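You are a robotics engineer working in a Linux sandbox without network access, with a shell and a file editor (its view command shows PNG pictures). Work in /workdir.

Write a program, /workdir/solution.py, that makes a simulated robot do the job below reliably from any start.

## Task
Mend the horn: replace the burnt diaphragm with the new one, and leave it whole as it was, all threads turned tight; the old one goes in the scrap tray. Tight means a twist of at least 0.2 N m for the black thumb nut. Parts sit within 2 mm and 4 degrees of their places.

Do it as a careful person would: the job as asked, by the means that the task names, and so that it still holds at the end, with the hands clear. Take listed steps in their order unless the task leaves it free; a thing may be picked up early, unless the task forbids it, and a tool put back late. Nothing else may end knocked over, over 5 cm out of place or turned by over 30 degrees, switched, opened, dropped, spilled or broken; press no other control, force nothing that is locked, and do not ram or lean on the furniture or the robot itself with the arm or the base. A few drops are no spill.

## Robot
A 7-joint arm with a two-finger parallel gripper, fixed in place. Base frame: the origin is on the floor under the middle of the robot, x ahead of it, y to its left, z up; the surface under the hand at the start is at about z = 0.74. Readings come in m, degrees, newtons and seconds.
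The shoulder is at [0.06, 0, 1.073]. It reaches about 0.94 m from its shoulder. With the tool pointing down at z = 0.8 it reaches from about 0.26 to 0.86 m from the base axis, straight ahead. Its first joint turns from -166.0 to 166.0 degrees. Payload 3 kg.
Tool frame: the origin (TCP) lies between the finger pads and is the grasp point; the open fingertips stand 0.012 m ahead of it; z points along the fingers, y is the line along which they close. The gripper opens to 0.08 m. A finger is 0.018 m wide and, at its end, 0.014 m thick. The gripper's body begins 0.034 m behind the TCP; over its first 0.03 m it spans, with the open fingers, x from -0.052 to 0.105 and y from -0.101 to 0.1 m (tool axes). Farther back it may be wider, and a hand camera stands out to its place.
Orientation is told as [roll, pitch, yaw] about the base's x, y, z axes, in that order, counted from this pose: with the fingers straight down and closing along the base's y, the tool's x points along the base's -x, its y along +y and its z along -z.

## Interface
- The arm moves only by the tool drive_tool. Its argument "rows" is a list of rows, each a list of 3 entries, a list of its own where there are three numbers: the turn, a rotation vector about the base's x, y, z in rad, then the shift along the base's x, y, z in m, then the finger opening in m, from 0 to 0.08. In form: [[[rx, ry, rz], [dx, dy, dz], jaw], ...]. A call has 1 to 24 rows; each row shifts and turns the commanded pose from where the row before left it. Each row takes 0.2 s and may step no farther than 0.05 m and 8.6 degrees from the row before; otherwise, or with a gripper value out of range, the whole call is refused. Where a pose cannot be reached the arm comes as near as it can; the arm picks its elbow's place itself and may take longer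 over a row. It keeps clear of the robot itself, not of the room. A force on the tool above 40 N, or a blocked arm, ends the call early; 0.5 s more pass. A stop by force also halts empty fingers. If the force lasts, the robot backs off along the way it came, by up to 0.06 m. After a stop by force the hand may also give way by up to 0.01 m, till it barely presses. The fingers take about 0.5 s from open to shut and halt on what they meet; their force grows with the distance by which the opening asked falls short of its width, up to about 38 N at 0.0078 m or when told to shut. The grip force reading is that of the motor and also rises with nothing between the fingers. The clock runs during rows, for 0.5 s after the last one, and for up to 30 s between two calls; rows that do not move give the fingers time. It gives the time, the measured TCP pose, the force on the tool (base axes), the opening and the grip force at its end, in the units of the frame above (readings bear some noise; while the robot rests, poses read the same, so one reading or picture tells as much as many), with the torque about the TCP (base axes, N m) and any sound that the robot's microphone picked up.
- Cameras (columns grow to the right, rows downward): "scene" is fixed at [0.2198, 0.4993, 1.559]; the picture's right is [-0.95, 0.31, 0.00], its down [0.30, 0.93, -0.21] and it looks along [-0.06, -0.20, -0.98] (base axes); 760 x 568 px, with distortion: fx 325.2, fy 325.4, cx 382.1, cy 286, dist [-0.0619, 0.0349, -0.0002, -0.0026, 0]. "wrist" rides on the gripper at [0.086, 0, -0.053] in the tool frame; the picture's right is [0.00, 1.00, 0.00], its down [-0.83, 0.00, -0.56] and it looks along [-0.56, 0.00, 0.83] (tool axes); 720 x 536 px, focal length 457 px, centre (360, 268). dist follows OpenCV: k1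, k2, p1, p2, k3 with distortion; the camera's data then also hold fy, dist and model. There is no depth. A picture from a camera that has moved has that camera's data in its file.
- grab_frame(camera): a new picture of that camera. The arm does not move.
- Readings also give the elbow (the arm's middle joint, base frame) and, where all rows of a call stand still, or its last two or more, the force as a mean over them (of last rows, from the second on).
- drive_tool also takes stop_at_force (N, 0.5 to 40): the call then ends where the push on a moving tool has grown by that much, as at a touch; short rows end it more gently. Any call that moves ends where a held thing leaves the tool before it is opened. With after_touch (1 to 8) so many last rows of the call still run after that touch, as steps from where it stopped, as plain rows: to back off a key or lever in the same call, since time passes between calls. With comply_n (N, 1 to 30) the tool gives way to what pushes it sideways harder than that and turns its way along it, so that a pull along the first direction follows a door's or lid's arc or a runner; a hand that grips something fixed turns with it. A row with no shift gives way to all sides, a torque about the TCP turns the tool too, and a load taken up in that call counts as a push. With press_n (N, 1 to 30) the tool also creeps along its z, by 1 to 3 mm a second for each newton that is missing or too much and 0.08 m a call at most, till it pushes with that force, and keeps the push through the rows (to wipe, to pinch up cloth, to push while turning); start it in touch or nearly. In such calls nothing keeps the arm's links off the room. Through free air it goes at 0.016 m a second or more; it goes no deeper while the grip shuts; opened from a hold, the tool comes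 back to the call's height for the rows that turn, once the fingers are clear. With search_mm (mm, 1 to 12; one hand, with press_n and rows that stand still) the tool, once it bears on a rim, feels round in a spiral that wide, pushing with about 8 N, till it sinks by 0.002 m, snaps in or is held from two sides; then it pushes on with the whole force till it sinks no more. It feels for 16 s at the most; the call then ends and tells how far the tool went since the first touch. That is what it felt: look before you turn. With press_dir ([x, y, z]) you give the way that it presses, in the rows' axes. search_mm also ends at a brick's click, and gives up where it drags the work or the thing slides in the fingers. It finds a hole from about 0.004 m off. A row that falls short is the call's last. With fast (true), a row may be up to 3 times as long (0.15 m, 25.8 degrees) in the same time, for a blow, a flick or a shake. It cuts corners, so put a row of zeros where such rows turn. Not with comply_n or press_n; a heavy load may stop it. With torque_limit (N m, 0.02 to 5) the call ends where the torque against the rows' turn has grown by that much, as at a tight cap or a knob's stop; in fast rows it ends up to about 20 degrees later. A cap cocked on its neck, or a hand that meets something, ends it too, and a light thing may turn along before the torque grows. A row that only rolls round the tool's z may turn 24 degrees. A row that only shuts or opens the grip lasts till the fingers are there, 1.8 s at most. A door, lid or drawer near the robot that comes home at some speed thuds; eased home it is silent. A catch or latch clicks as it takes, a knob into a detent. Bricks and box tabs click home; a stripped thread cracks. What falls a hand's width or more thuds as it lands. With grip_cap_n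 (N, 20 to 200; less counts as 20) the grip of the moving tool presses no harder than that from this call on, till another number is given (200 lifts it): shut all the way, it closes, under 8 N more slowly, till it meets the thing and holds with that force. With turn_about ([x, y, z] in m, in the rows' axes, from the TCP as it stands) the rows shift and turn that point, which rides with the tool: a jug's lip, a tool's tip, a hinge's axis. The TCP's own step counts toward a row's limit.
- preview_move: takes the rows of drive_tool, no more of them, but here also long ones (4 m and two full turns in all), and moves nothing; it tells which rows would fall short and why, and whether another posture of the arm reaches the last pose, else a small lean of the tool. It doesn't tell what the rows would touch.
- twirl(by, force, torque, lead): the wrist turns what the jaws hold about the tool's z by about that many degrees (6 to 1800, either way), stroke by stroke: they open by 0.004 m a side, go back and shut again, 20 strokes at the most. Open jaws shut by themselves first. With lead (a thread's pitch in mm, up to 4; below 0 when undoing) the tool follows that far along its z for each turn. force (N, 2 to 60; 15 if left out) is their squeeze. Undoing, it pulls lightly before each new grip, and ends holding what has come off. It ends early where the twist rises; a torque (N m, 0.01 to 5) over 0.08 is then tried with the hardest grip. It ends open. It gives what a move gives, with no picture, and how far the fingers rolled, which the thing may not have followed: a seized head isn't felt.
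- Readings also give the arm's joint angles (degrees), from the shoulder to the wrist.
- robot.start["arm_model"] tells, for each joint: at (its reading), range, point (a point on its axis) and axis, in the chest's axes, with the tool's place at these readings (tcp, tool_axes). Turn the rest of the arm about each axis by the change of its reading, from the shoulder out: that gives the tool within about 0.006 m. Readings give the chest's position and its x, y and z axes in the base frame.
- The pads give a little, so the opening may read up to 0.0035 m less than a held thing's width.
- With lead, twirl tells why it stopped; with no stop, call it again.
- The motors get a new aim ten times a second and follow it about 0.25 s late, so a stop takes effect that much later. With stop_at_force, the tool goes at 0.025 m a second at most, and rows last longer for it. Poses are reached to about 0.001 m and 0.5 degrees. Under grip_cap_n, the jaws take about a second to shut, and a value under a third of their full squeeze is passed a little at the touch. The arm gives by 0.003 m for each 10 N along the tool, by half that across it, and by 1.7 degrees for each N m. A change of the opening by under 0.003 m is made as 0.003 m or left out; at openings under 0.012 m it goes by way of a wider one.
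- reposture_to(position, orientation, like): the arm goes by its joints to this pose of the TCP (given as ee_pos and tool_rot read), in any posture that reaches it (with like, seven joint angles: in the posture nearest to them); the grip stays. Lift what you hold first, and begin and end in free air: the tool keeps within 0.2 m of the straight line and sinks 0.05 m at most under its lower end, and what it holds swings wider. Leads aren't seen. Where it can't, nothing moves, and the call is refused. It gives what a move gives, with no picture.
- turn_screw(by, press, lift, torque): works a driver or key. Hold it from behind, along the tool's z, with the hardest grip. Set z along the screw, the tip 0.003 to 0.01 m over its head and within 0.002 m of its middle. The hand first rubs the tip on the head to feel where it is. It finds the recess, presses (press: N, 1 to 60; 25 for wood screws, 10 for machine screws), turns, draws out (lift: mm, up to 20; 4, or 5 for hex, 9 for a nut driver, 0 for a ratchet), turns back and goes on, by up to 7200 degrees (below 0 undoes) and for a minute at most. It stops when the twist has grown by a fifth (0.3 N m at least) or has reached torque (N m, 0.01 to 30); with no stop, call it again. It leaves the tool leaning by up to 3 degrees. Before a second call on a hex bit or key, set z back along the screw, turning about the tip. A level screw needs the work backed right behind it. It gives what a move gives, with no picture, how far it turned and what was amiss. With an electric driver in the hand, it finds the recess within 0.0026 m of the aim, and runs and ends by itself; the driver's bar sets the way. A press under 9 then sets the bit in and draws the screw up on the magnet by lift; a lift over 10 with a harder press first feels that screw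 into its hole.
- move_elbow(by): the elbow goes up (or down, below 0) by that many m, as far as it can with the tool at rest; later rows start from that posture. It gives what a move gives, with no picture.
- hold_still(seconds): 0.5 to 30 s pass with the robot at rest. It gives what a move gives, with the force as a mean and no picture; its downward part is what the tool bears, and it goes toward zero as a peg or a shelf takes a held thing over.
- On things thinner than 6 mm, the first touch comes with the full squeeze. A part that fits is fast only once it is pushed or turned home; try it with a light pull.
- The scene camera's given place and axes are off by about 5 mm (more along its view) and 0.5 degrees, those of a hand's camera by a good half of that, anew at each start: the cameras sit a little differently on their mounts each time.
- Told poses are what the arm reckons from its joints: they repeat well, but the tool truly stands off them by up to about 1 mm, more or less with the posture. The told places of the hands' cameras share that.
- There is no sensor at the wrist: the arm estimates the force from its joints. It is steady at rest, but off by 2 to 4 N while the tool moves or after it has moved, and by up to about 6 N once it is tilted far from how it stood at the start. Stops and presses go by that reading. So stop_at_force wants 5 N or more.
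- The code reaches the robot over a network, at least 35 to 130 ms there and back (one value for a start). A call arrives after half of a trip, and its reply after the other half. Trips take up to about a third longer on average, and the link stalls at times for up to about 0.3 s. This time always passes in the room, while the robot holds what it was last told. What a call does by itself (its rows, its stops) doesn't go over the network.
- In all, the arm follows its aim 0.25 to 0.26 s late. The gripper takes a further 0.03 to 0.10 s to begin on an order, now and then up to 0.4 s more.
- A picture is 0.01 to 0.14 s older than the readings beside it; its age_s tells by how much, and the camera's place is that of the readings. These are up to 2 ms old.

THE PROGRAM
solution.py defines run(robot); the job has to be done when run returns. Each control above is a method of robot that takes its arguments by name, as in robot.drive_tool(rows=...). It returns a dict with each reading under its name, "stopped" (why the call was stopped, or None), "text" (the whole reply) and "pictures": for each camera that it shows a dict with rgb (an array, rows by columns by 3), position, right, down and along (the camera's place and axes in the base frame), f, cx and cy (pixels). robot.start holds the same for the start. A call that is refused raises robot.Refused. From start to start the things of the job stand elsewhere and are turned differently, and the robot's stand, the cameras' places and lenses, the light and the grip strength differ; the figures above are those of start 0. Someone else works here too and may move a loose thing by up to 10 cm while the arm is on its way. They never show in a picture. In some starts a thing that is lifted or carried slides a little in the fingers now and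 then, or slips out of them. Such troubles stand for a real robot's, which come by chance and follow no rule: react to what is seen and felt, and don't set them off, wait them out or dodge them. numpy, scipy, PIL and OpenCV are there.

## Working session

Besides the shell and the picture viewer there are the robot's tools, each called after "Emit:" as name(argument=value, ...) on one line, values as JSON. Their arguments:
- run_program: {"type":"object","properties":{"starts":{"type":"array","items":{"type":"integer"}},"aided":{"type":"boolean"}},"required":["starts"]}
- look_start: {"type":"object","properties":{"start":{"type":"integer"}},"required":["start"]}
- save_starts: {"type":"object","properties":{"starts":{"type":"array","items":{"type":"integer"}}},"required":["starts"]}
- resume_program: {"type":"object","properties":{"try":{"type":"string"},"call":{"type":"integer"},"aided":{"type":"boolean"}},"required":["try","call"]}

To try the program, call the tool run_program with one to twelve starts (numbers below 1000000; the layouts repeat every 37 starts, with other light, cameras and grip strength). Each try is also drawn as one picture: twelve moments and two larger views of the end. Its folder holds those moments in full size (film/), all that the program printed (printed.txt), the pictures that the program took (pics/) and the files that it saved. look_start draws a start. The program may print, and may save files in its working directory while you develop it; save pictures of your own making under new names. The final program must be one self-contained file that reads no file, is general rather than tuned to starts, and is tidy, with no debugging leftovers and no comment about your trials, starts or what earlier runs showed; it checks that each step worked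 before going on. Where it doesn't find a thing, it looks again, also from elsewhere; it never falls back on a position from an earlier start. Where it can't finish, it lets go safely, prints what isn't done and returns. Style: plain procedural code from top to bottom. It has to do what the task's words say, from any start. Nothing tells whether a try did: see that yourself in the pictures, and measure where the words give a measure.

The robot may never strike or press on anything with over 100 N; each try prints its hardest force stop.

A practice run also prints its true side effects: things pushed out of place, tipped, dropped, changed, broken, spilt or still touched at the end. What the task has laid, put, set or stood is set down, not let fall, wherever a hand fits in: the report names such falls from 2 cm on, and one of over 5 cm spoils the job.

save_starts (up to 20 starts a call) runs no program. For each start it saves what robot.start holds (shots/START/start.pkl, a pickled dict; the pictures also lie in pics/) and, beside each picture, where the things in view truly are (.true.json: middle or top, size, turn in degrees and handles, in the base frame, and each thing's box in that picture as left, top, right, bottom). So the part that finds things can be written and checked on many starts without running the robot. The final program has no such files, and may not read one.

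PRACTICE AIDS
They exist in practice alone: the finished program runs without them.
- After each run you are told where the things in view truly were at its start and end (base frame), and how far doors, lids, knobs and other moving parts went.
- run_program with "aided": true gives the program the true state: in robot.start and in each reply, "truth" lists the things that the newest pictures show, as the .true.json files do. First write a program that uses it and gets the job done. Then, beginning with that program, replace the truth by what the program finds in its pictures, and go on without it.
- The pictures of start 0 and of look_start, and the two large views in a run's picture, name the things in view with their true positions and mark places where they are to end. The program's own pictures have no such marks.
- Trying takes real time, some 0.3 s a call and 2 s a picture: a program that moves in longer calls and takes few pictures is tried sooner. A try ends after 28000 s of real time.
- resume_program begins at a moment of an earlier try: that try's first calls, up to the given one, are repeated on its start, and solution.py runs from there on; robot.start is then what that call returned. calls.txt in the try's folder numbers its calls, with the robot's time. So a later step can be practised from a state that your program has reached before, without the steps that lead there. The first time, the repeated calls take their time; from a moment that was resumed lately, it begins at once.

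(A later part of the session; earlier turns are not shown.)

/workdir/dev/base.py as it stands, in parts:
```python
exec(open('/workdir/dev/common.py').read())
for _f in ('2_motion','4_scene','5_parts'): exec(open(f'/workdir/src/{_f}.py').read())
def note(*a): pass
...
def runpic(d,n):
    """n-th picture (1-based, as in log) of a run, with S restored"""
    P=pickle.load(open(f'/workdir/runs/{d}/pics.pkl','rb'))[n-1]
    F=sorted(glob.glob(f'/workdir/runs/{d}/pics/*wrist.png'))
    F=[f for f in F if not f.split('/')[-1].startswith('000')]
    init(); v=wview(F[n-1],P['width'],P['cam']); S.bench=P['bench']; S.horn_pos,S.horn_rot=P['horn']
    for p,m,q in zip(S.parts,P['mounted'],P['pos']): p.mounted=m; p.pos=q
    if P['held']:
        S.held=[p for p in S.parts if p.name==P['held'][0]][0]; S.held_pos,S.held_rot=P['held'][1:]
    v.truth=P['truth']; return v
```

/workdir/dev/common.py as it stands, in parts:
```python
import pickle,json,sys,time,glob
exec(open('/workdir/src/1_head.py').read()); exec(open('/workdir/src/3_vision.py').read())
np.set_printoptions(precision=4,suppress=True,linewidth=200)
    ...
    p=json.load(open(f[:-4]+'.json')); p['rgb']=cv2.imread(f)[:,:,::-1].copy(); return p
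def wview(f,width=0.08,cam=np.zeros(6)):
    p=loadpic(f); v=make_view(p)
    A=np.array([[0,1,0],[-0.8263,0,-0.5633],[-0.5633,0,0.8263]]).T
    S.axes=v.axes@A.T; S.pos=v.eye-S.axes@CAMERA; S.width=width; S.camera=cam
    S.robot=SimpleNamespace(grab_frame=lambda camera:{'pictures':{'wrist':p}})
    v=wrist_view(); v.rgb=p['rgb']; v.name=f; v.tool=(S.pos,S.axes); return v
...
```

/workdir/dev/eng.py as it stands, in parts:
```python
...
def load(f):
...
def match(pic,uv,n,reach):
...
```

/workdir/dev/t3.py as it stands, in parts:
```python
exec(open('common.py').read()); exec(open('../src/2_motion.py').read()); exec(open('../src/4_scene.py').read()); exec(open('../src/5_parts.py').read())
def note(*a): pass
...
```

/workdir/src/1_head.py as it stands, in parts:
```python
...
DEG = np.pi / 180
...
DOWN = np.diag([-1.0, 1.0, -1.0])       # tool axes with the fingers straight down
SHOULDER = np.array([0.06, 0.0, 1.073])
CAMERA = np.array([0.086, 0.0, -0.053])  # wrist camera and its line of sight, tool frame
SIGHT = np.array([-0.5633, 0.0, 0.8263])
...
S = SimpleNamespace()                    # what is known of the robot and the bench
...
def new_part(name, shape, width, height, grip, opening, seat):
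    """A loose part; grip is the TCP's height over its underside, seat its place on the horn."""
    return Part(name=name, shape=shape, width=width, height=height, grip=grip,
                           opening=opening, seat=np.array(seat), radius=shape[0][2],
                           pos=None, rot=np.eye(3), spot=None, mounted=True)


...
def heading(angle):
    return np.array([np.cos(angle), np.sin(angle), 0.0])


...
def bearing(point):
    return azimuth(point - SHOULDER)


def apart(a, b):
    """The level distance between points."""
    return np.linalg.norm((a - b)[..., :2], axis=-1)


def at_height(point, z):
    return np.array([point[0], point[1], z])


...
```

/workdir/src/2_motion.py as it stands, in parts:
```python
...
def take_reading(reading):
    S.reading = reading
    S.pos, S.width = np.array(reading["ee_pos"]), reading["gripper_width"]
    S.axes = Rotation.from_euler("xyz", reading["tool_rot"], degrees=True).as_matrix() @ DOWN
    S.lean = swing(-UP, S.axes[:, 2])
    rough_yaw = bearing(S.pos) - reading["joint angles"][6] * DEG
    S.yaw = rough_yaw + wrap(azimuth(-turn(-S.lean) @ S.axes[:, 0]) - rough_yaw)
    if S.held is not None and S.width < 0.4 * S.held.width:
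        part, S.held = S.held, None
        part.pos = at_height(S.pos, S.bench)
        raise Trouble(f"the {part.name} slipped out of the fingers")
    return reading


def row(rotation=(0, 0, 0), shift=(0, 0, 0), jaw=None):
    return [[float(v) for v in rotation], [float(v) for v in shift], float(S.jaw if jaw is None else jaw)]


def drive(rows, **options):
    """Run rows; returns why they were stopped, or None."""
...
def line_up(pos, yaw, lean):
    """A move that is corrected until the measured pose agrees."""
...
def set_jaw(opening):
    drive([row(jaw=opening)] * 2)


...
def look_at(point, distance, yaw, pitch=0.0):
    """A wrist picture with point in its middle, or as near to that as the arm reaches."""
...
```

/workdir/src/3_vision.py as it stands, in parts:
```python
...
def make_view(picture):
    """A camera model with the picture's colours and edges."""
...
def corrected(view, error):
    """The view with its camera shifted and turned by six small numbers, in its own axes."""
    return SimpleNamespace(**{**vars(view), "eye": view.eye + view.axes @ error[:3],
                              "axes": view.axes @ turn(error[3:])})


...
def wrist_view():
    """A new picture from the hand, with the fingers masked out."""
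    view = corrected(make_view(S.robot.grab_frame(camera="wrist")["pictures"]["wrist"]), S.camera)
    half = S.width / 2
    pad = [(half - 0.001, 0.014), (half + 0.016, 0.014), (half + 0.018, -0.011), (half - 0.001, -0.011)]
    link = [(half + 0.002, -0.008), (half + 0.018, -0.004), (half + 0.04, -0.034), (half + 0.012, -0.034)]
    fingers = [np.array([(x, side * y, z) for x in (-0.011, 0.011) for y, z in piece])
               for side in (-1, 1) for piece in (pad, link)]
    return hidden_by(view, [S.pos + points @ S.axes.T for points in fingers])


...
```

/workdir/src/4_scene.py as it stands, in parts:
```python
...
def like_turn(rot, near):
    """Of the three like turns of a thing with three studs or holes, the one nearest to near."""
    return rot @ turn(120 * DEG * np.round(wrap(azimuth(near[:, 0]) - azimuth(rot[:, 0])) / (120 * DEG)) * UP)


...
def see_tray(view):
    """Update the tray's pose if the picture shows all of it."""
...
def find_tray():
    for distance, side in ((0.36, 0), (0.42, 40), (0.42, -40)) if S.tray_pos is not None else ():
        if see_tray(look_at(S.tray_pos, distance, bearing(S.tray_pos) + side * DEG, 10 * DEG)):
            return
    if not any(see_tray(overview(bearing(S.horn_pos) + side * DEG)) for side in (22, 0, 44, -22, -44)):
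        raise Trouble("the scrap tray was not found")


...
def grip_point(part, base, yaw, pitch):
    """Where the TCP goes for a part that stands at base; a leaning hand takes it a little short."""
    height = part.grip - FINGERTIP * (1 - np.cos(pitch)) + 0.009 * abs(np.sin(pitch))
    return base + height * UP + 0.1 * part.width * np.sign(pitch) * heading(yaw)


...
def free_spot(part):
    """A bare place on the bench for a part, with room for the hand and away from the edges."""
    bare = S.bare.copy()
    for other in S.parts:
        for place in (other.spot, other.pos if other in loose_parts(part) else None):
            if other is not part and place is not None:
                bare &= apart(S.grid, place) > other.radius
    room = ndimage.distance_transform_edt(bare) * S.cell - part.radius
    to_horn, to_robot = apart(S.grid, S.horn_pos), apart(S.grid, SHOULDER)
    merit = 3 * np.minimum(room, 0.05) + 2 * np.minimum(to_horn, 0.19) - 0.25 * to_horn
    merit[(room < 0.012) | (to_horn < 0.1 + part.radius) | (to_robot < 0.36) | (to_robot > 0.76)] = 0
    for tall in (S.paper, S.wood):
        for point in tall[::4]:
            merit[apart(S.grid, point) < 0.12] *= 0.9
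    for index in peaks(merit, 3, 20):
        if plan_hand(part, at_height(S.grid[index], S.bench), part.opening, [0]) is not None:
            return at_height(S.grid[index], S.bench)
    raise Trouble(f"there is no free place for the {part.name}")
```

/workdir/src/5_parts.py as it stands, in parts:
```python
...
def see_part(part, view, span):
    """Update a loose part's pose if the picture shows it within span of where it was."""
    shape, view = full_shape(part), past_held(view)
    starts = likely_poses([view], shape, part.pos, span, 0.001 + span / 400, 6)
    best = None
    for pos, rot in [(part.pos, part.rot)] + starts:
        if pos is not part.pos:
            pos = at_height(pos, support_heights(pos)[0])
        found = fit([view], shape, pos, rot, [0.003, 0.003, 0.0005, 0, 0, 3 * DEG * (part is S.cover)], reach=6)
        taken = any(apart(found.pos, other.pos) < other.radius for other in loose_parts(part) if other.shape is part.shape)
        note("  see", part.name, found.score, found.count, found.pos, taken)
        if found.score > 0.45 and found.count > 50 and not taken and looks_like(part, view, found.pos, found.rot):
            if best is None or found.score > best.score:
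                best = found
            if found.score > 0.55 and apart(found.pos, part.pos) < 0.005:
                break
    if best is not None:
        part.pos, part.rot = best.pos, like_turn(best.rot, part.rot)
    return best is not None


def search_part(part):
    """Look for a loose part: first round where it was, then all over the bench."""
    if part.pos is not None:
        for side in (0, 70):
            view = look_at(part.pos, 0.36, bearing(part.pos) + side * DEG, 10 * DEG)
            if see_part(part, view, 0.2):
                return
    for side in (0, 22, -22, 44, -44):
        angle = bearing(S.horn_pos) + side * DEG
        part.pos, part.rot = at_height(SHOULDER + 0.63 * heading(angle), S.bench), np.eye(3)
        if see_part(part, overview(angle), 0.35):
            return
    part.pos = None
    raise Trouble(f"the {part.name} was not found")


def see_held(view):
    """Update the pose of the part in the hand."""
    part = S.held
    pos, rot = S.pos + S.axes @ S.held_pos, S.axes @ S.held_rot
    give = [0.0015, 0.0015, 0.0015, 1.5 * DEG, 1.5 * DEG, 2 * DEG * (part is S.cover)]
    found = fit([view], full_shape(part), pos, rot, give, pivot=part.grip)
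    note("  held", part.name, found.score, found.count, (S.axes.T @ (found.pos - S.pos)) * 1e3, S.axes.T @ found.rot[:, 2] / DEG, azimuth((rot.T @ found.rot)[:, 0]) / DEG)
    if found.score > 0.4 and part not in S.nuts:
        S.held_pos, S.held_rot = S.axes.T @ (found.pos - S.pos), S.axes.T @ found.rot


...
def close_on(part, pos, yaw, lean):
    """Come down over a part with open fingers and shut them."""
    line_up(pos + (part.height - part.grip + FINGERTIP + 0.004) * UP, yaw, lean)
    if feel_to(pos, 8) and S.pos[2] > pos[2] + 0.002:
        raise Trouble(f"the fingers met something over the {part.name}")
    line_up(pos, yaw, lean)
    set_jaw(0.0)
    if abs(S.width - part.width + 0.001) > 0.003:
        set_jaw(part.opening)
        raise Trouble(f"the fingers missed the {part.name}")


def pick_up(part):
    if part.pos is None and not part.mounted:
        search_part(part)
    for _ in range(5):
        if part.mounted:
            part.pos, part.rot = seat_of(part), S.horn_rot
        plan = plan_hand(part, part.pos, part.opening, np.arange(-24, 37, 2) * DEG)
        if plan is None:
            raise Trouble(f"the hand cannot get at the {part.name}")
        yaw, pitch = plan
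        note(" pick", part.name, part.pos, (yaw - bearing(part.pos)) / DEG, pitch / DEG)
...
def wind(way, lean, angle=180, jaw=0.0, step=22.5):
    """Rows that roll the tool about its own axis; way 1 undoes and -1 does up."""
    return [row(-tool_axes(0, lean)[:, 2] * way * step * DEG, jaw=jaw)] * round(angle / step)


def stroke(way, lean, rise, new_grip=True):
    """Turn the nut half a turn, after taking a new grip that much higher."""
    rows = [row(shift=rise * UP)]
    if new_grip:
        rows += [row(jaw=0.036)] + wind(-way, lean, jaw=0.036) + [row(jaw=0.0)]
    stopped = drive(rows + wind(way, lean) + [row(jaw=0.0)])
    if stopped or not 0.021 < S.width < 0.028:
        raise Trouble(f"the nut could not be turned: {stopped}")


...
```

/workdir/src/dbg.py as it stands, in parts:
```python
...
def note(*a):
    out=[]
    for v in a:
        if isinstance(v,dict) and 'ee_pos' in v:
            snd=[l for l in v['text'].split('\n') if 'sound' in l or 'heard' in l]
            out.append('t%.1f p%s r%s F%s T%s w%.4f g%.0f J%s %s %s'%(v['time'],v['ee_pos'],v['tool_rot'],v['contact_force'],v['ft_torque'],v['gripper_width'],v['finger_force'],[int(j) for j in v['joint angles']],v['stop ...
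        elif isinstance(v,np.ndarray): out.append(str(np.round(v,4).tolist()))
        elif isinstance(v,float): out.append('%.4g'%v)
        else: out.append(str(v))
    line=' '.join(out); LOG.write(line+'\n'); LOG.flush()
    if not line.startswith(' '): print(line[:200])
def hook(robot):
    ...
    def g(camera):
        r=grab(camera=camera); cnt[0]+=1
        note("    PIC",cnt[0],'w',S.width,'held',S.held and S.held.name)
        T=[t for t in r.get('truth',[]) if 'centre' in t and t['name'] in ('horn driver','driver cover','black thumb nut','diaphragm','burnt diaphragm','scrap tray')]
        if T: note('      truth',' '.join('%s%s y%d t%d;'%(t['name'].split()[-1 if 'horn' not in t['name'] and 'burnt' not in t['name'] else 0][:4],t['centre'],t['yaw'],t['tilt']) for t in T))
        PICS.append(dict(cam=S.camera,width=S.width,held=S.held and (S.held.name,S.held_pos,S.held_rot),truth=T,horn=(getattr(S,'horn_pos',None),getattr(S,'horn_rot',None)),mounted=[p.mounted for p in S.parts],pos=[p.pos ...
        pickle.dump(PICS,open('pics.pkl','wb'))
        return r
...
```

```bash
cd /workdir && L=runs/016_start3/log.txt; sed -n '191,240p' $L | grep -v "PIC" | sed 's/J\[.*\]  *$//' | cut -c1-170; for s in 3 22 11 5; do echo; echo $s; grep -a "^== \|truth horn\|  horn " runs/016_start$s/log.txt | cut -c1-60 | sed 's/ *truth horn//; s/; .*//' | uniq | tr '\n' '|'; done
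```

```text
== undo nut 3 251.5
   drive 5 {} t253.1 p[0.3439, 0.3838, 0.9256] r[0.1, 0.1, 43.3] F[-0.6, -0.3, 1.4] T[0.1, 0.07, 0.23] w0.0360 g0 
   drive 8 {} t255.3 p[0.5757, 0.5148, 0.9261] r[-0.4, 0.0, 0.1] F[-1.0, 1.0, -0.6] T[-0.07, -0.09, -0.01] w0.0400 g0 
   drive 2 {} t256.2 p[0.5751, 0.5132, 0.9199] r[0.4, 0.0, -0.3] F[0.4, 0.6, 0.7] T[0.08, 0.06, 0.05] w0.0400 g0 
      truth horn[0.535, 0.536, 0.801] y1 t0; diap[0.518, 0.374, 0.749] y-162 t0; cove[0.535, 0.536, 0.854] y1 t0; nut[0.417, 0.377, 0.748] y56 t0; nut[0.345, 0.385, 0.748
  horn 0.7695 359 [-1.2491, -0.1962, 0.0804]
   drive 2 {} t257.3 p[0.5744, 0.5139, 0.8853] r[-0.2, 0.1, 0.0] F[-0.1, 0.1, -0.3] T[0.12, 0.08, 0.07] w0.0400 g0 
   drive 2 {} t258.2 p[0.5742, 0.5141, 0.8867] r[-0.1, 0.1, 0.0] F[0.6, 1.2, -1.0] T[-0.02, 0.14, 0.08] w0.0400 g0 
   drive 2 {} t259.3 p[0.5742, 0.5141, 0.8866] r[-0.2, 0.1, 0.0] F[0.6, 1.3, -1.0] T[-0.03, 0.15, 0.07] w0.0400 g0 
   drive 2 {} t260.2 p[0.5742, 0.5135, 0.8864] r[0.2, -0.3, 0.0] F[1.0, -0.3, 1.0] T[0.17, 0.17, 0.07] w0.0400 g0 
   drive 5 {'stop_at_force': 8} t261.8 p[0.574, 0.5135, 0.8697] r[0.2, -0.3, 0.0] F[-1.0, 0.0, 2.0] T[0.17, -0.04, 0.18] w0.0400 g0 
   drive 2 {} t262.7 p[0.5741, 0.5134, 0.8685] r[-0.2, 0.1, 0.0] F[0.2, -0.7, 2.5] T[0.17, 0.13, 0.23] w0.0400 g0 
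   drive 2 {} t263.9 p[0.5741, 0.5133, 0.8685] r[-0.1, 0.0, 0.0] F[-1.1, -2.9, 3.8] T[0.45, 0.07, 0.18] w0.0248 g52 
   drive 10 {} t266.4 p[0.5767, 0.5132, 0.8692] r[0.0, 0.3, -179.9] F[3.3, 0.7, 2.3] T[-0.06, -0.04, 0.14] w0.0248 g52 
   drive 2 {} t267.4 p[0.5765, 0.5129, 0.8693] r[-0.2, 0.4, -180.0] F[5.9, 2.4, -4.6] T[0.06, -0.04, 0.15] w0.0248 g52 
  pull 0.1
   drive 20 {} t273.0 p[0.5756, 0.5129, 0.8699] r[0.0, 0.3, -179.9] F[1.4, -0.4, 1.8] T[-0.32, 0.03, 0.14] w0.0248 g52 
   drive 2 {} t274.0 p[0.5756, 0.5128, 0.8699] r[0.0, 0.3, -179.9] F[5.8, 3.6, -4.1] T[-0.24, 0.06, 0.1] w0.0248 g52 
  pull 0
   drive 20 {} t279.3 p[0.5763, 0.5127, 0.8703] r[-0.1, 0.4, 179.9] F[5.4, 0.9, 1.1] T[-0.12, 0.08, 0.16] w0.0248 g52 
   drive 2 {} t280.3 p[0.5763, 0.5127, 0.8704] r[-0.1, 0.4, 179.9] F[6.2, 2.0, -4.0] T[-0.05, 0.0, 0.16] w0.0248 g51 
  pull 0.1
   drive 20 {} t285.7 p[0.5759, 0.5127, 0.8706] r[0.0, 0.3, 179.9] F[5.9, -0.4, 1.2] T[-0.1, -0.03, 0.06] w0.0248 g52 
   drive 2 {} t286.6 p[0.5759, 0.5127, 0.8706] r[-0.1, 0.3, 179.9] F[6.2, 2.5, -4.3] T[-0.09, -0.04, 0.04] w0.0248 g52 
  pull 0
   drive 20 {} t292.0 p[0.5767, 0.5128, 0.8715] r[-0.1, 0.4, -179.8] F[3.5, -0.1, 0.4] T[0.05, -0.34, 0.21] w0.0248 g52 
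   drive 2 {} t292.9 p[0.5767, 0.5128, 0.8715] r[-0.1, 0.4, -179.8] F[4.4, 1.4, -4.8] T[0.08, -0.39, 0.19] w0.0248 g52 
  pull 0
   drive 20 {} t298.1 p[0.5776, 0.5129, 0.8724] r[-0.2, 0.3, 179.9] F[7.9, 0.2, 0.3] T[-0.04, 0.1, 0.09] w0.0248 g52 
   drive 2 {} t299.1 p[0.5773, 0.5124, 0.8724] r[-0.1, 0.4, -179.9] F[8.7, 0.9, -5.2] T[-0.13, 0.27, 0.09] w0.0248 g52 
  pull 0
   drive 20 {} t304.2 p[0.5772, 0.5126, 0.8724] r[-0.1, 0.4, -180.0] F[5.4, 1.0, 0.8] T[0.07, 0.02, 0.1] w0.0248 g52 
   drive 2 {} t305.2 p[0.5772, 0.5126, 0.8724] r[0.0, 0.4, 180.0] F[6.2, 1.8, -3.0] T[0.07, 0.0, 0.07] w0.0248 g52 
  pull 0
   drive 20 {} t310.5 p[0.5779, 0.5126, 0.8733] r[-0.2, 0.3, 180.0] F[4.0, 2.6, 1.0] T[-0.16, -0.35, 0.09] w0.0248 g52 
   drive 2 {} t311.6 p[0.5778, 0.5125, 0.8733] r[-0.1, 0.3, 180.0] F[6.7, 4.1, -5.0] T[-0.13, -0.4, 0.09] w0.0248 g52 
  pull 0
   drive 20 {} t317.5 p[0.5778, 0.5125, 0.8737] r[-0.2, 0.4, -180.0] F[8.0, 1.9, 1.1] T[-0.02, 0.13, 0.05] w0.0248 g52 
   drive 2 {} t318.5 p[0.5777, 0.5124, 0.8737] r[-0.2, 0.5, -180.0] F[8.3, 3.0, -4.1] T[0.05, 0.03, 0.04] w0.0248 g52 
  pull 0
   drive 20 {} t323.9 p[0.5776, 0.5128, 0.8744] r[-0.1, 0.5, 179.7] F[6.4, 1.4, 1.2] T[0.04, -0.25, 0.16] w0.0245 g52 
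   drive 2 {} t324.8 p[0.5775, 0.5127, 0.8744] r[-0.1, 0.5, 179.7] F[7.7, 2.8, -4.2] T[0.07, -0.31, 0.15] w0.0245 g52 
  pull 0
   drive 20 {} t330.3 p[0.5784, 0.5123, 0.8742] r[-0.1, 0.3, -180.0] F[6.2, 1.2, 0.3] T[-0.07, -0.28, 0.04] w0.0245 g52 
   drive 2 {} t331.2 p[0.5783, 0.5123, 0.8743] r[0.1, 0.3, -180.0] F[7.5, 2.8, -3.3] T[-0.16, -0.27, 0.04] w0.0245 g52 
  pull 0.1
   drive 20 {} t336.6 p[0.5777, 0.5125, 0.8757] r[-0.4, 0.5, 179.8] F[8.4, -0.1, 2.1] T[0.03, 0.01, 0.18] w0.0245 g52 
   drive 2 {} t337.5 p[0.5774, 0.5125, 0.8775] r[-0.1, 0.5, 179.6] F[9.1, 0.3, -2.5] T[0.04, -0.01, 0.06] w0.0245 g52 
  pull 1.8

3
== look the bench over 0|[0.537, 0.536, 0.801] y1 t0|== undo nut 1 35.6|[0.537, 0.536, 0.801] y1 t0|  horn 0.7585 582 [0.3722, -0.1289, -0.0563]|[0.537, 0.536, 0.801] y1 t0|== undo nut 2 143.2|[0.537, 0.536, 0.801] y1 t0|  horn 0.7227 599 [-1.1426, 0.0844, 0.265]|[0.535, 0.536, 0.801] y1 t0|== undo nut 3 251.5|[0.535, 0.536, 0.801] y1 t0|  horn 0.7695 359 [-1.2491, -0.1962, 0.0804]|[0.537, 0.535, 0.801] y0 t0|== lift the cover off 352|[0.537, 0.535, 0.801] y0 t0|  horn 0.793 445 [1.6604, -0.3975, 0.0517]|[0.536, 0.535, 0.802] y0 t0|== scrap the burnt diaphragm 376.8|[0.536, 0.535, 0.802] y0 t0|  horn 0.7287 694 [-0.4848, -0.1391, -0.3361]|[0.536, 0.535, 0.802] y0 t0|== seat the new diaphragm 414.2|[0.536, 0.535, 0.802] y0 t0|  horn 0.8051 422 [-0.2958, 0.3298, -0.2927]|[0.536, 0.535, 0.802] y0 t0|== put the cover back 435.6|[0.536, 0.535, 0.802] y0 t0|  horn 0.9042 163 [0.351, -0.2319, 0.075]|[0.536, 0.535, 0.801] y0 t0|== tighten nut 1 457.3|[0.536, 0.535, 0.801] y0 t0|  horn 0.781 432 [-0.1558, 0.9307, 0.1608]|[0.536, 0.536, 0.801] y0 t0|  horn 0.6173 351 [-0.1504, 0.7044, -0.3004]|[0.535, 0.536, 0.801] y1 t0|== tighten nut 2 591.7|[0.535, 0.536, 0.801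] y1 t0|  horn 0.5472 348 [-0.8869, 0.515, -0.3694]|[0.533, 0.537, 0.801] y0 t0|  horn 0.689 511 [-2.5093, 0.5993, 0.0099]|[0.533, 0.537, 0.801] y0 t0|== tighten nut 3 754.1|[0.533, 0.537, 0.801] y0 t0|  horn 0.6936 426 [-0.1165, -0.3377, -0.122]|[0.534, 0.537, 0.801] y0 t0|  horn 0.7015 584 [1.2071, -0.3858, 0.046]|[0.534, 0.537, 0.801] y0 t0|
22
== look the bench over 0|[0.545, 0.592, 0.801] y-21 t0|== undo nut 1 37|[0.545, 0.592, 0.801] y-21 t0|  horn 0.7274 574 [0.4236, -0.0148, 0.2326]|[0.545, 0.592, 0.801] y-20 t0|== undo nut 2 142.4|[0.545, 0.592, 0.801] y-20 t0|  horn 0.8088 510 [-1.3494, 0.565, 0.766]|[0.544, 0.592, 0.801] y-20 t0|== undo nut 3 256.1|[0.544, 0.592, 0.801] y-20 t0|  horn 0.7086 434 [-0.9359, -0.702, 0.0857]|[0.544, 0.592, 0.801] y-20 t0|== lift the cover off 356.2|[0.544, 0.592, 0.801] y-20 t0|  horn 0.8223 461 [0.1066, 0.5555, 0.2502]|[0.544, 0.592, 0.802] y-20 t0|== scrap the burnt diaphragm 383.9|[0.544, 0.592, 0.802] y-20 t0|  horn 0.8454 705 [0.5212, -0.0617, 0.0238]|[0.544, 0.592, 0.802] y-20 t0|== seat the new diaphragm 426.6|[0.544, 0.592, 0.802] y-20 t0|  horn 0.8333 456 [-0.4982, -0.005, 0.1233]|[0.544, 0.592, 0.802] y-20 t0|== put the cover back 489.2|[0.544, 0.592, 0.802] y-20 t0|  horn 0.9071 179 [-0.0291, -0.071, 0.4615]|[0.544, 0.592, 0.801] y-20 t0|== tighten nut 1 513.5|[0.544, 0.592, 0.801] y-20 t0|  horn 0.8115 439 [0.356, -0.1651, 0.3295]|[0.542, 0.593, 0.801] y-19 t0|  horn 0.7411 369 [-1.7248, 0.929, -0.2613]|[0.542, 0.593, 0.801] y-19 t0|== tighten nut 2 654.5|[0.542, 0.593, 0.801] y-19 t0|  horn 0.6228 348 [-0.8375, 0.3504, 0.0129]|[0.541, 0.592, 0.801] y-19 t0|  horn 0.8073 536 [-0.7408, -0.5838, 0.1757]|[0.54, 0.592, 0.801] y-19 t0|== tighten nut 3 809.6|[0.54, 0.592, 0.801] y-19 t0|  horn 0.8382 474 [-0.3015, -0.7607, 0.2369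]|[0.541, 0.592, 0.801] y-19 t0|  horn 0.8153 658 [0.1688, -0.4999, 0.2932]|[0.54, 0.591, 0.801] y-19 t0|
11
== look the bench over 0|[0.417, 0.475, 0.801] y1 t0|== undo nut 1 36.2|[0.417, 0.475, 0.801] y1 t0|  horn 0.7504 581 [-0.0305, 0.1941, 0.2309]|[0.417, 0.475, 0.801] y1 t0|== undo nut 2 145.7|[0.417, 0.475, 0.801] y1 t0|  horn 0.7919 583 [-0.4379, -0.3628, 0.127]|[0.416, 0.475, 0.801] y1 t0|== undo nut 3 253|[0.416, 0.475, 0.801] y1 t0|  horn 0.7734 354 [-0.27, -0.2931, -0.0091]|[0.417, 0.474, 0.801] y1 t0|== lift the cover off 364|[0.417, 0.474, 0.801] y1 t0|  horn 0.843 453 [0.8125, -0.463, -0.0952]|[0.417, 0.474, 0.802] y1 t0|== scrap the burnt diaphragm 394.1|[0.417, 0.474, 0.802] y1 t0|  horn 0.8562 695 [-0.0816, -0.0246, -0.0744]|[0.417, 0.475, 0.802] y1 t0|== seat the new diaphragm 435.5|[0.417, 0.475, 0.802] y1 t0|  horn 0.8368 440 [-0.011, 0.3534, -0.3485]|[0.417, 0.475, 0.802] y1 t0|== put the cover back 466.6|[0.417, 0.475, 0.802] y1 t0|  horn 0.9244 162 [-0.0935, -0.2943, 0.4128]|[0.417, 0.475, 0.801] y1 t0|== tighten nut 1 493.5|[0.417, 0.475, 0.801] y1 t0|  horn 0.7522 451 [0.037, 0.5304, -0.1293]|[0.417, 0.475, 0.801] y1 t0|  horn 0.64 356 [-0.3165, 0.6329, -0.5562]|[0.417, 0.475, 0.801] y1 t0|== tighten nut 2 623.8|[0.417, 0.475, 0.801] y1 t0|  horn 0.5854 358 [0.1247, 0.1802, -0.509]|[0.416, 0.475, 0.801] y1 t0|  horn 0.7614 504 [-0.7625, -0.5248, 0.2517]|[0.416, 0.475, 0.801] y1 t0|== tighten nut 3 805.2|[0.416, 0.475, 0.801] y1 t0|  horn 0.7879 442 [0.2726, 0.2927, -0.1666]|[0.418, 0.475, 0.801] y1 t0|  horn 0.6978 593 [1.8801, 0.1817, -0.0113]|[0.418, 0.475, 0.801] y1 t0|
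5
== look the bench over 0|[0.536, 0.451, 0.801] y51 t0|== undo nut 1 36.7|[0.536, 0.451, 0.801] y51 t0|  horn 0.7804 444 [0.1251, -0.0016, -0.124]|[0.537, 0.45, 0.801] y51 t0|== undo nut 2 157|[0.537, 0.45, 0.801] y51 t0|  horn 0.7815 597 [0.6383, -0.7414, 0.0319]|[0.536, 0.45, 0.801] y51 t0|== undo nut 3 267.2|[0.536, 0.45, 0.801] y51 t0|  horn 0.6709 495 [0.2883, -0.0532, 0.2224]|[0.536, 0.449, 0.801] y51 t0|== lift the cover off 382|[0.536, 0.449, 0.801] y51 t0|  horn 0.7347 454 [-0.4332, -1.1234, -0.0358]|[0.536, 0.449, 0.802] y51 t0|== scrap the burnt diaphragm 409.5|[0.536, 0.449, 0.802] y51 t0|  horn 0.7685 708 [0.0797, 0.0189, 0.063]|[0.536, 0.449, 0.802] y51 t0|== seat the new diaphragm 443.1|
```

```bash
cd /workdir && for s in 3 22 11 5; do echo $s; grep -a "  held\|first touch\|ring colours\|  touch" runs/016_start$s/log.txt | python3 -c "
import sys,re
for l in sys.stdin: print(re.sub(r'-?\d+\.\d+',lambda m:'%.2f'%float(m.group()),l.rstrip())[:120])" | grep -v "  touch"; done
```

```text
3
  ring colours new diaphragm [5.52, 4.90, 4.75] [5.03, 5.00, 4.94]
  held thumb nut 0.52 62 [-0.29, 0.77, 15.24] [-0.78, -0.02, -57.29] 0.00
  held thumb nut 0.59 63 [-0.19, 0.55, 15.40] [-0.97, -0.08, -57.29] 0.00
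  held thumb nut 0.63 62 [-0.79, 0.76, 14.43] [-0.84, -0.31, -57.29] 0.00
  held cover 0.75 306 [0.29, 0.73, 36.56] [-0.44, -0.05, -57.29] -0.46
  ring colours burnt diaphragm [5.03, 3.99, 3.78] [4.23, 4.14, 4.00]
  held burnt diaphragm 0.47 182 [6.38, 0.18, 16.43] [2.67, -0.88, -57.23] -0.00
  ring colours burnt diaphragm [4.78, 3.97, 3.80] [4.13, 4.01, 3.88]
  ring colours new diaphragm [4.42, 3.54, 3.38] [4.49, 4.48, 4.43]
  held new diaphragm 0.77 168 [0.38, 0.52, 13.77] [0.37, -0.13, -57.29] -0.00
  first touch [0.66, -0.13, -0.57]
  held cover 0.79 309 [-0.93, 1.01, 37.45] [0.32, -0.11, -57.29] -0.19
  first touch [0.04, 0.35, 0.05]
  held thumb nut 0.53 59 [-0.58, -0.47, 15.29] [-1.29, -0.37, -57.28] 0.00
  first touch [0.52, -0.96, 0.62]
  held thumb nut 0.64 61 [-1.13, -0.49, 15.23] [-1.02, 0.12, -57.29] -0.00
  first touch [0.17, -0.57, -0.35]
  held thumb nut 0.55 62 [-0.24, -0.70, 14.71] [-1.07, -0.03, -57.29] 0.00
  first touch [0.65, -0.30, 2.09]
22
  ring colours new diaphragm [5.50, 4.60, 4.46] [4.77, 4.73, 4.72]
  held thumb nut 0.65 61 [0.14, 0.93, 14.69] [0.52, -0.71, -57.29] -0.00
  held thumb nut 0.63 61 [-0.03, 1.09, 14.45] [-0.79, -0.04, -57.29] 0.00
  held thumb nut 0.67 62 [-0.44, 1.41, 14.56] [-0.58, -0.02, -57.29] 0.00
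  held cover 0.86 306 [0.34, 0.77, 36.48] [-0.00, -0.06, -57.30] -0.61
  ring colours burnt diaphragm [4.14, 3.42, 3.33] [3.39, 3.27, 3.18]
  held burnt diaphragm 0.86 170 [5.83, 0.73, 13.32] [2.02, -0.03, -57.26] -0.00
  ring colours burnt diaphragm [4.28, 3.48, 3.39] [3.25, 3.16, 3.10]
  ring colours new diaphragm [5.15, 4.38, 4.26] [4.48, 4.45, 4.44]
  held new diaphragm 0.92 181 [0.71, 0.55, 17.06] [17.47, 0.12, -54.57] -0.00
  ring colours new diaphragm [5.17, 4.29, 4.15] [4.64, 4.61, 4.55]
  ring colours new diaphragm [4.05, 3.36, 3.28] [4.65, 4.63, 4.60]
  held new diaphragm 0.84 167 [0.18, 1.11, 14.08] [0.57, -0.40, -57.29] -0.00
  first touch [0.66, 0.53, -0.49]
  held cover 0.83 307 [-0.29, 1.00, 37.07] [-0.05, -0.05, -57.30] -0.08
  first touch [-0.08, -0.02, 0.43]
  held thumb nut 0.59 60 [-0.79, -0.11, 14.80] [-0.50, 0.67, -57.29] -0.00
  first touch [0.35, 0.45, 0.88]
  held thumb nut 0.65 60 [-0.67, 0.20, 13.42] [-0.42, -0.09, -57.29] -0.00
  first touch [1.09, -0.01, -0.20]
  held thumb nut 0.59 60 [-0.81, -0.18, 14.94] [-0.56, 0.21, -57.29] -0.00
  first touch [0.08, 0.16, 0.31]
11
  ring colours new diaphragm [5.50, 4.54, 4.37] [4.89, 4.93, 4.93]
  held thumb nut 0.64 60 [0.89, -0.93, 15.06] [0.04, 0.14, -57.30] 5.22e-05
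  held thumb nut 0.61 60 [0.47, -1.04, 15.04] [-0.23, 0.16, -57.30] -0.00
  held thumb nut 0.66 62 [0.32, -0.63, 15.40] [-0.33, -0.12, -57.29] 0.00
  held cover 0.77 297 [-0.79, -0.71, 37.03] [0.09, -0.23, -57.30] -0.34
  ring colours burnt diaphragm [5.16, 4.15, 4.00] [4.33, 4.30, 4.23]
  held burnt diaphragm 0.85 173 [4.79, -0.57, 14.77] [1.90, 0.33, -57.26] 0.00
  ring colours burnt diaphragm [5.26, 4.23, 4.06] [4.49, 4.39, 4.30]
  ring colours new diaphragm [5.10, 4.10, 3.94] [4.88, 4.90, 4.88]
  held new diaphragm 0.83 164 [-0.87, -0.65, 14.55] [0.60, -0.12, -57.29] 0.00
  first touch [0.23, -0.14, -0.65]
  held cover 0.84 297 [1.02, -0.70, 36.77] [-0.19, -0.14, -57.30] -0.13
  first touch [0.39, 0.60, 0.53]
  held thumb nut 0.63 60 [0.61, 0.69, 14.97] [-0.39, -0.15, -57.29] -4.17e-05
  first touch [-0.14, 0.23, -0.00]
  held thumb nut 0.65 60 [0.53, 0.14, 15.06] [-0.10, 0.34, -57.29] -3.03e-06
  first touch [0.13, -0.16, -0.03]
  held thumb nut 0.60 61 [0.42, 0.43, 14.72] [0.13, 0.02, -57.30] -8.43e-05
  first touch [0.36, -0.45, 1.23]
5
  ring colours new diaphragm [5.54, 4.69, 4.58] [4.91, 4.93, 4.96]
  held thumb nut 0.70 61 [-1.02, -0.68, 15.08] [-0.73, 0.26, -57.29] -0.00
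  held thumb nut 0.62 60 [0.83, -0.79, 15.51] [-0.23, 0.17, -57.30] -0.00
  held thumb nut 0.69 61 [0.35, -0.93, 14.75] [-0.10, 0.25, -57.30] -0.00
  held cover 0.86 307 [0.60, -0.62, 36.33] [-0.02, -0.18, -57.30] -0.35
  ring colours burnt diaphragm [4.75, 3.93, 3.86] [4.23, 4.15, 4.08]
  held burnt diaphragm 0.89 173 [5.72, -0.56, 14.33] [2.30, 0.26, -57.25] -8.40e-05
  ring colours burnt diaphragm [4.38, 3.58, 3.53] [3.44, 3.37, 3.35]
```

```bash
cd /workdir/dev && cat ../runs/016_start22/pics/002_wrist.json 2>/dev/null || ls ../runs/016_start22/pics | head; cat > t6.py <<'E'
exec(open('base.py').read())
import re
for d in ('016_start22','016_start11'):
    L=open(f'../runs/{d}/log.txt').read().split('\n')
    F=[f for f in sorted(glob.glob(f'/workdir/runs/{d}/pics/*wrist.json')) if '/000_' not in f]
    last=None
    for l in L:
        m=re.search(r' p(\[.*?\]) r(\[.*?\])',l)
        if m: last=eval(m.group(1)),eval(m.group(2))
        m=re.match(r' +PIC (\d+)',l)
        if m and int(m.group(1))%3==0:
            p=json.load(open(F[int(m.group(1))-1])); ax=Rotation.from_euler('xyz',last[1],degrees=True).as_matrix()@DOWN
            e=np.array(p['position'])-np.array(last[0])-ax@CAMERA
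            A=np.array([[0,1,0],[-0.8263,0,-0.5633],[-0.5633,0,0.8263]]).T
            R=np.array([p[k] for k in ('right','down','along')]).T@A.T
            print(m.group(1),last[1],'world',(e*1e3).round(1),'tool',(ax.T@e*1e3).round(1),'rot w',(Rotation.from_matrix(R@ax.T).as_rotvec()/DEG).round(2))
E
python3 t6.py
```

```text
000_scene.json
000_scene.png
000_wrist.json
000_wrist.png
003_wrist.json
003_wrist.png
007_wrist.json
007_wrist.png
009_wrist.json
009_wrist.png
3 [0.0, -0.2, 150.8] world [-0.7 -0.2  2.3] tool [-0.6  0.5 -2.3] rot w [-0.04 -0.12  0.11]
6 [0.0, 8.2, 28.6] world [-1.4  0.2  2.1] tool [ 1.4  0.9 -1.9] rot w [-0.08  0.07  0.07]
9 [1.8, -2.0, 6.9] world [-1.4  0.   2.5] tool [ 1.3  0.3 -2.5] rot w [-0.04  0.09  0.03]
12 [0.0, 0.0, 8.2] world [-1.6 -0.1  2.2] tool [ 1.6  0.1 -2.2] rot w [-0.04  0.08  0.07]
15 [0.0, 0.0, 2.2] world [-1.6 -0.2  2.3] tool [ 1.6 -0.1 -2.3] rot w [0.05 0.08 0.1 ]
18 [-0.4, 0.0, 70.5] world [-1.4 -0.1  2.3] tool [ 0.5  1.3 -2.3] rot w [-0.05  0.05  0.02]
21 [0.0, 2.1, 70.5] world [-0.9 -0.3  2. ] tool [ 0.7  0.7 -2. ] rot w [-0.04 -0.02  0.07]
24 [0.4, 9.9, 32.0] world [-1.1  0.4  1.9] tool [ 1.   0.9 -1.7] rot w [0.   0.01 0.06]
27 [0.1, 1.9, 61.6] world [-1.1 -0.3  2.2] tool [ 0.9  0.9 -2.1] rot w [-0.05  0.03  0.03]
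30 [-0.1, 18.1, -142.6] world [-1.2 -0.2  2.2] tool [-0.3 -0.6 -2.4] rot w [ 0.08 -0.04  0.04]
33 [-0.1, 0.2, 87.0] world [-1.3 -0.   2.4] tool [ 0.1  1.3 -2.4] rot w [-0.02  0.01 -0.  ]
36 [0.0, -0.1, 67.8] world [-1.2 -0.4  2.3] tool [ 0.8  0.9 -2.3] rot w [-0.05  0.02  0.06]
39 [0.1, -0.1, 46.1] world [-1.  -0.   1.8] tool [ 0.7  0.7 -1.8] rot w [-0.01  0.09  0.12]
42 [-0.4, -2.2, 60.6] world [-1.1 -0.1  2.3] tool [ 0.6  0.9 -2.4] rot w [-0.   -0.01  0.02]
45 [-0.1, 0.0, 98.0] world [-0.8 -0.2  2.4] tool [ 0.1  0.8 -2.4] rot w [-0.09 -0.05  0.1 ]
48 [0.0, -0.1, -177.6] world [-0.8 -0.   2.1] tool [-0.8 -0.  -2. ] rot w [ 0.04 -0.07  0.08]
3 [-0.1, 0.2, 152.7] world [ 0.7 -0.6  1.8] tool [ 0.9  0.2 -1.8] rot w [-0.02 -0.07 -0.02]
6 [0.3, 8.1, 31.2] world [ 0.3 -0.5  1.8] tool [ 0.3 -0.6 -1.8] rot w [-0.02  0.01  0.02]
9 [-0.1, -0.1, 10.4] world [ 0.6 -0.2  2. ] tool [-0.5 -0.4 -1.9] rot w [-0.03  0.09 -0.06]
12 [0.1, 0.0, 9.6] world [ 0.6 -0.4  1.5] tool [-0.5 -0.5 -1.5] rot w [ 0.03  0.06 -0.08]
15 [0.0, -0.1, 3.9] world [ 0.3 -0.5  1.8] tool [-0.3 -0.6 -1.7] rot w [ 0.07  0.05 -0.04]
18 [-0.1, -0.1, 92.8] world [ 1.  -0.6  1.8] tool [ 0.7 -1.  -1.7] rot w [-0.05  0.01  0.01]
21 [0.3, 2.2, 92.7] world [ 0.9 -0.8  1.8] tool [ 0.9 -0.8 -1.8] rot w [-0.02 -0.05  0.  ]
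24 [0.3, 9.9, 31.3] world [ 0.7 -0.4  1.8] tool [-0.  -0.7 -1.8] rot w [0.   0.02 0.02]
27 [0.2, 1.6, 121.2] world [ 0.7 -0.4  1.6] tool [ 0.8 -0.3 -1.6] rot w [-0.09 -0.04 -0.05]
30 [-0.1, 0.6, 30.7] world [ 0.6 -0.4  1.6] tool [-0.3 -0.6 -1.6] rot w [-0.07  0.09 -0.01]
33 [-0.1, 0.0, 92.2] world [ 0.7 -0.8  2.1] tool [ 0.8 -0.7 -2.1] rot w [-0.04 -0.03 -0.05]
36 [0.2, 0.1, -169.3] world [ 1.  -0.5  1.9] tool [ 0.9  0.7 -1.8] rot w [-0.01 -0.07 -0.06]
39 [-0.2, -0.4, 39.3] world [ 0.4 -0.4  1.8] tool [-0.  -0.6 -1.8] rot w [-0.05  0.07 -0.07]
42 [0.1, -0.2, 63.9] world [ 0.7 -0.6  1.7] tool [ 0.2 -0.9 -1.7] rot w [-0.09  0.04 -0.  ]
45 [0.1, 0.0, 93.7] world [ 0.6 -0.4  1.5] tool [ 0.4 -0.5 -1.5] rot w [-0.09  0.01  0.  ]
```

```bash
cd /workdir && python3 - <<'E'
def sub(p,a,b,n=1):
    s=open(p).read(); assert s.count(a)>=1,(p,a); open(p,'w').write(s.replace(a,b))
sub('src/3_vision.py','''    """A new picture from the hand, with the fingers masked out."""
    view = corrected(make_view(S.robot.grab_frame(camera="wrist")["pictures"]["wrist"]), S.camera)
''','''    """A new picture from the hand, placed by the tool's pose, with the fingers masked out."""
    reading = S.robot.grab_frame(camera="wrist")
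    if "ee_pos" in reading:
        take_reading(reading)
    picture = {**reading["pictures"]["wrist"], "position": S.pos + S.axes @ CAMERA}
    view = corrected(make_view(picture), S.camera)
''')
sub('src/1_head.py','CAMERA = np.array([0.086, 0.0, -0.053])','CAMERA = np.array([0.086, 0.0, -0.054])')
sub('src/dbg.py','''note("    PIC",cnt[0],'w',S.width,''','''note("    PIC",cnt[0],'ee' if 'ee_pos' in r else 'noee',r.get('ee_pos'),'w',S.width,''')
sub('src/dbg.py','''PICS.append(dict(cam=S.camera,''','''PICS.append(dict(ee=(r.get('ee_pos',S.reading['ee_pos']),r.get('tool_rot',S.reading['tool_rot'])),cam=S.camera,''')
sub('src/dbg.py','''    if not line.startswith(' '): print(line[:200])''','''    if not line.startswith((' ','==','calib','survey','off after','mounted','twirl','nut down')): print(line[:200])''')
sub('src/4_scene.py','0.1 * part.width * np.sign(pitch) * heading(yaw)','0.1 * part.width * np.clip(pitch / (10 * DEG), -1, 1) * heading(yaw)')
# room for the new diaphragm's grip
sub('src/4_scene.py','''                bare &= apart(S.grid, place) > other.radius
''','''                far = apart(place, SHOULDER) > 0.78
                bare &= apart(S.grid, place) > (0.17 if far else other.radius)
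''')
sub('src/4_scene.py','''    for distance, side in ((0.36, 0), (0.42, 40), (0.42, -40)) if S.tray_pos is not None else ():
        if see_tray(look_at(S.tray_pos, distance, bearing(S.tray_pos) + side * DEG, 10 * DEG)):
            return
''','''    for side in (0, 50, -50) if S.tray_pos is not None else ():
        yaw = bearing(S.tray_pos) + side * DEG
        if see_tray(look_at(S.tray_pos + 0.08 * heading(yaw), 0.46, yaw)):
            return
''')
sub('src/5_parts.py','''    line_up(pos, yaw, lean)
    set_jaw(0.0)
''','''    line_up(pos, yaw, lean)
    drive([row(jaw=part.width + 0.003), row(jaw=0.0), row(jaw=0.0)])
''')
sub('src/5_parts.py','''    if found.score > 0.4 and part not in S.nuts:''','''    if found.score > 0.4:''')
sub('src/5_parts.py','''        rows += [row(jaw=0.036)] + wind(-way, lean, jaw=0.036) + [row(jaw=0.0)]
    stopped = drive(rows + wind(way, lean) + [row(jaw=0.0)])''','''        rows += [row(jaw=0.036)] + wind(-way, lean, jaw=0.036) + [row(jaw=0.029), row(jaw=0.0)]
    stopped = drive(rows + wind(way, lean) + [row(jaw=0.0)])''')
sub('src/2_motion.py','''        part.pos = at_height(S.pos, S.bench)
''','''        part.pos, part.lost = at_height(S.pos, S.bench), True
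''')
sub('src/1_head.py','spot=None, mounted=True)','spot=None, mounted=True, lost=False)')
sub('src/5_parts.py','''    if part.pos is None and not part.mounted:
        search_part(part)''','''    if part.lost:
        search_part(part)''')
sub('src/5_parts.py','''    if part.pos is not None:
        for side in (0, 70):''','''    part.lost = True
    if part.pos is not None:
        for side in (0, 70):''')
sub('src/5_parts.py','''        part.pos, part.rot = best.pos, like_turn(best.rot, part.rot)
''','''        part.pos, part.rot, part.lost = best.pos, like_turn(best.rot, part.rot), False
''')
sub('dev/common.py','''def wview(f,width=0.08,cam=np.zeros(6)):''','''def wview(f,width=0.08,cam=np.zeros(6),ee=None):''')
sub('dev/common.py','''    S.robot=SimpleNamespace(grab''','''    if ee: S.pos=np.array(ee[0]); S.axes=Rotation.from_euler('xyz',ee[1],degrees=True).as_matrix()@DOWN
    S.robot=SimpleNamespace(grab''')
sub('dev/base.py',"P['width'],P['cam'])","P['width'],P['cam'],P.get('ee'))")
E
cd dev && python3 t3.py
```

```text
1 [False, True, True] [0.2309 0.6499 0.74  ] 180 True [0.6051 0.5196 0.74  ] 0.753 (20, np.float64(0.0)) 0.4 0.6 0.2
2 [False, True, True] [0.1816 0.6546 0.74  ] 180 True [0.3713 0.4803 0.74  ] 0.572 (10, np.float64(0.0)) 0.3 0.2 0.1
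5 [False, True, True] [0.3311 0.5493 0.74  ] 0 True [0.7517 0.5007 0.7399] 0.854 (20, np.float64(-22.0)) 0.4 0.2 0.1
7 [False, True, True] [0.2286 0.5979 0.74  ] 180 True [0.6611 0.4424 0.7399] 0.746 (-10, np.float64(0.0)) 0.3 0.3 0.1
10 [False, True, True] [0.3305 0.4982 0.74  ] 180 True [0.7896 0.3915 0.7399] 0.828 (10, np.float64(-10.0)) 0.3 0.3 0.1
12 [False, True, True] [0.1785 0.6987 0.74  ] 0 True [0.6224 0.5597 0.7399] 0.793 (10, np.float64(-2.0)) 0.3 0.3 0.1
15 [False, True, True] [0.3807 0.5501 0.74  ] 180 True [0.7528 0.471  0.7399] 0.838 (30, np.float64(-16.0)) 0.3 0.5 0.2
22 [False, True, True] [0.2776 0.6514 0.74  ] 180 True [0.7327 0.5185 0.7399] 0.849 (10, np.float64(-18.0)) 0.3 0.2 0.1
24 [False, True, True] [0.2308 0.6472 0.74  ] 180 True [0.6754 0.499  0.7399] 0.792 (10, np.float64(0.0)) 0.3 0.3 0.1
28 [False, True, True] [0.3323 0.5967 0.74  ] 0 True [0.8    0.4528 0.7399] 0.868 (170, np.float64(26.0)) 0.3 0.3 0.1
32 [False, True, True] [0.5524 0.2311 0.74  ] 135 True [ 0.752 -0.148  0.74 ] 0.708 (10, np.float64(0.0)) 0.3 0.4 0.1
35 [True, True, True] [0.3863 0.6724 0.74  ] 75 True [0.6134 0.5488 0.74  ] 0.779 (10, np.float64(0.0)) 0.3 0.3 0.1
```

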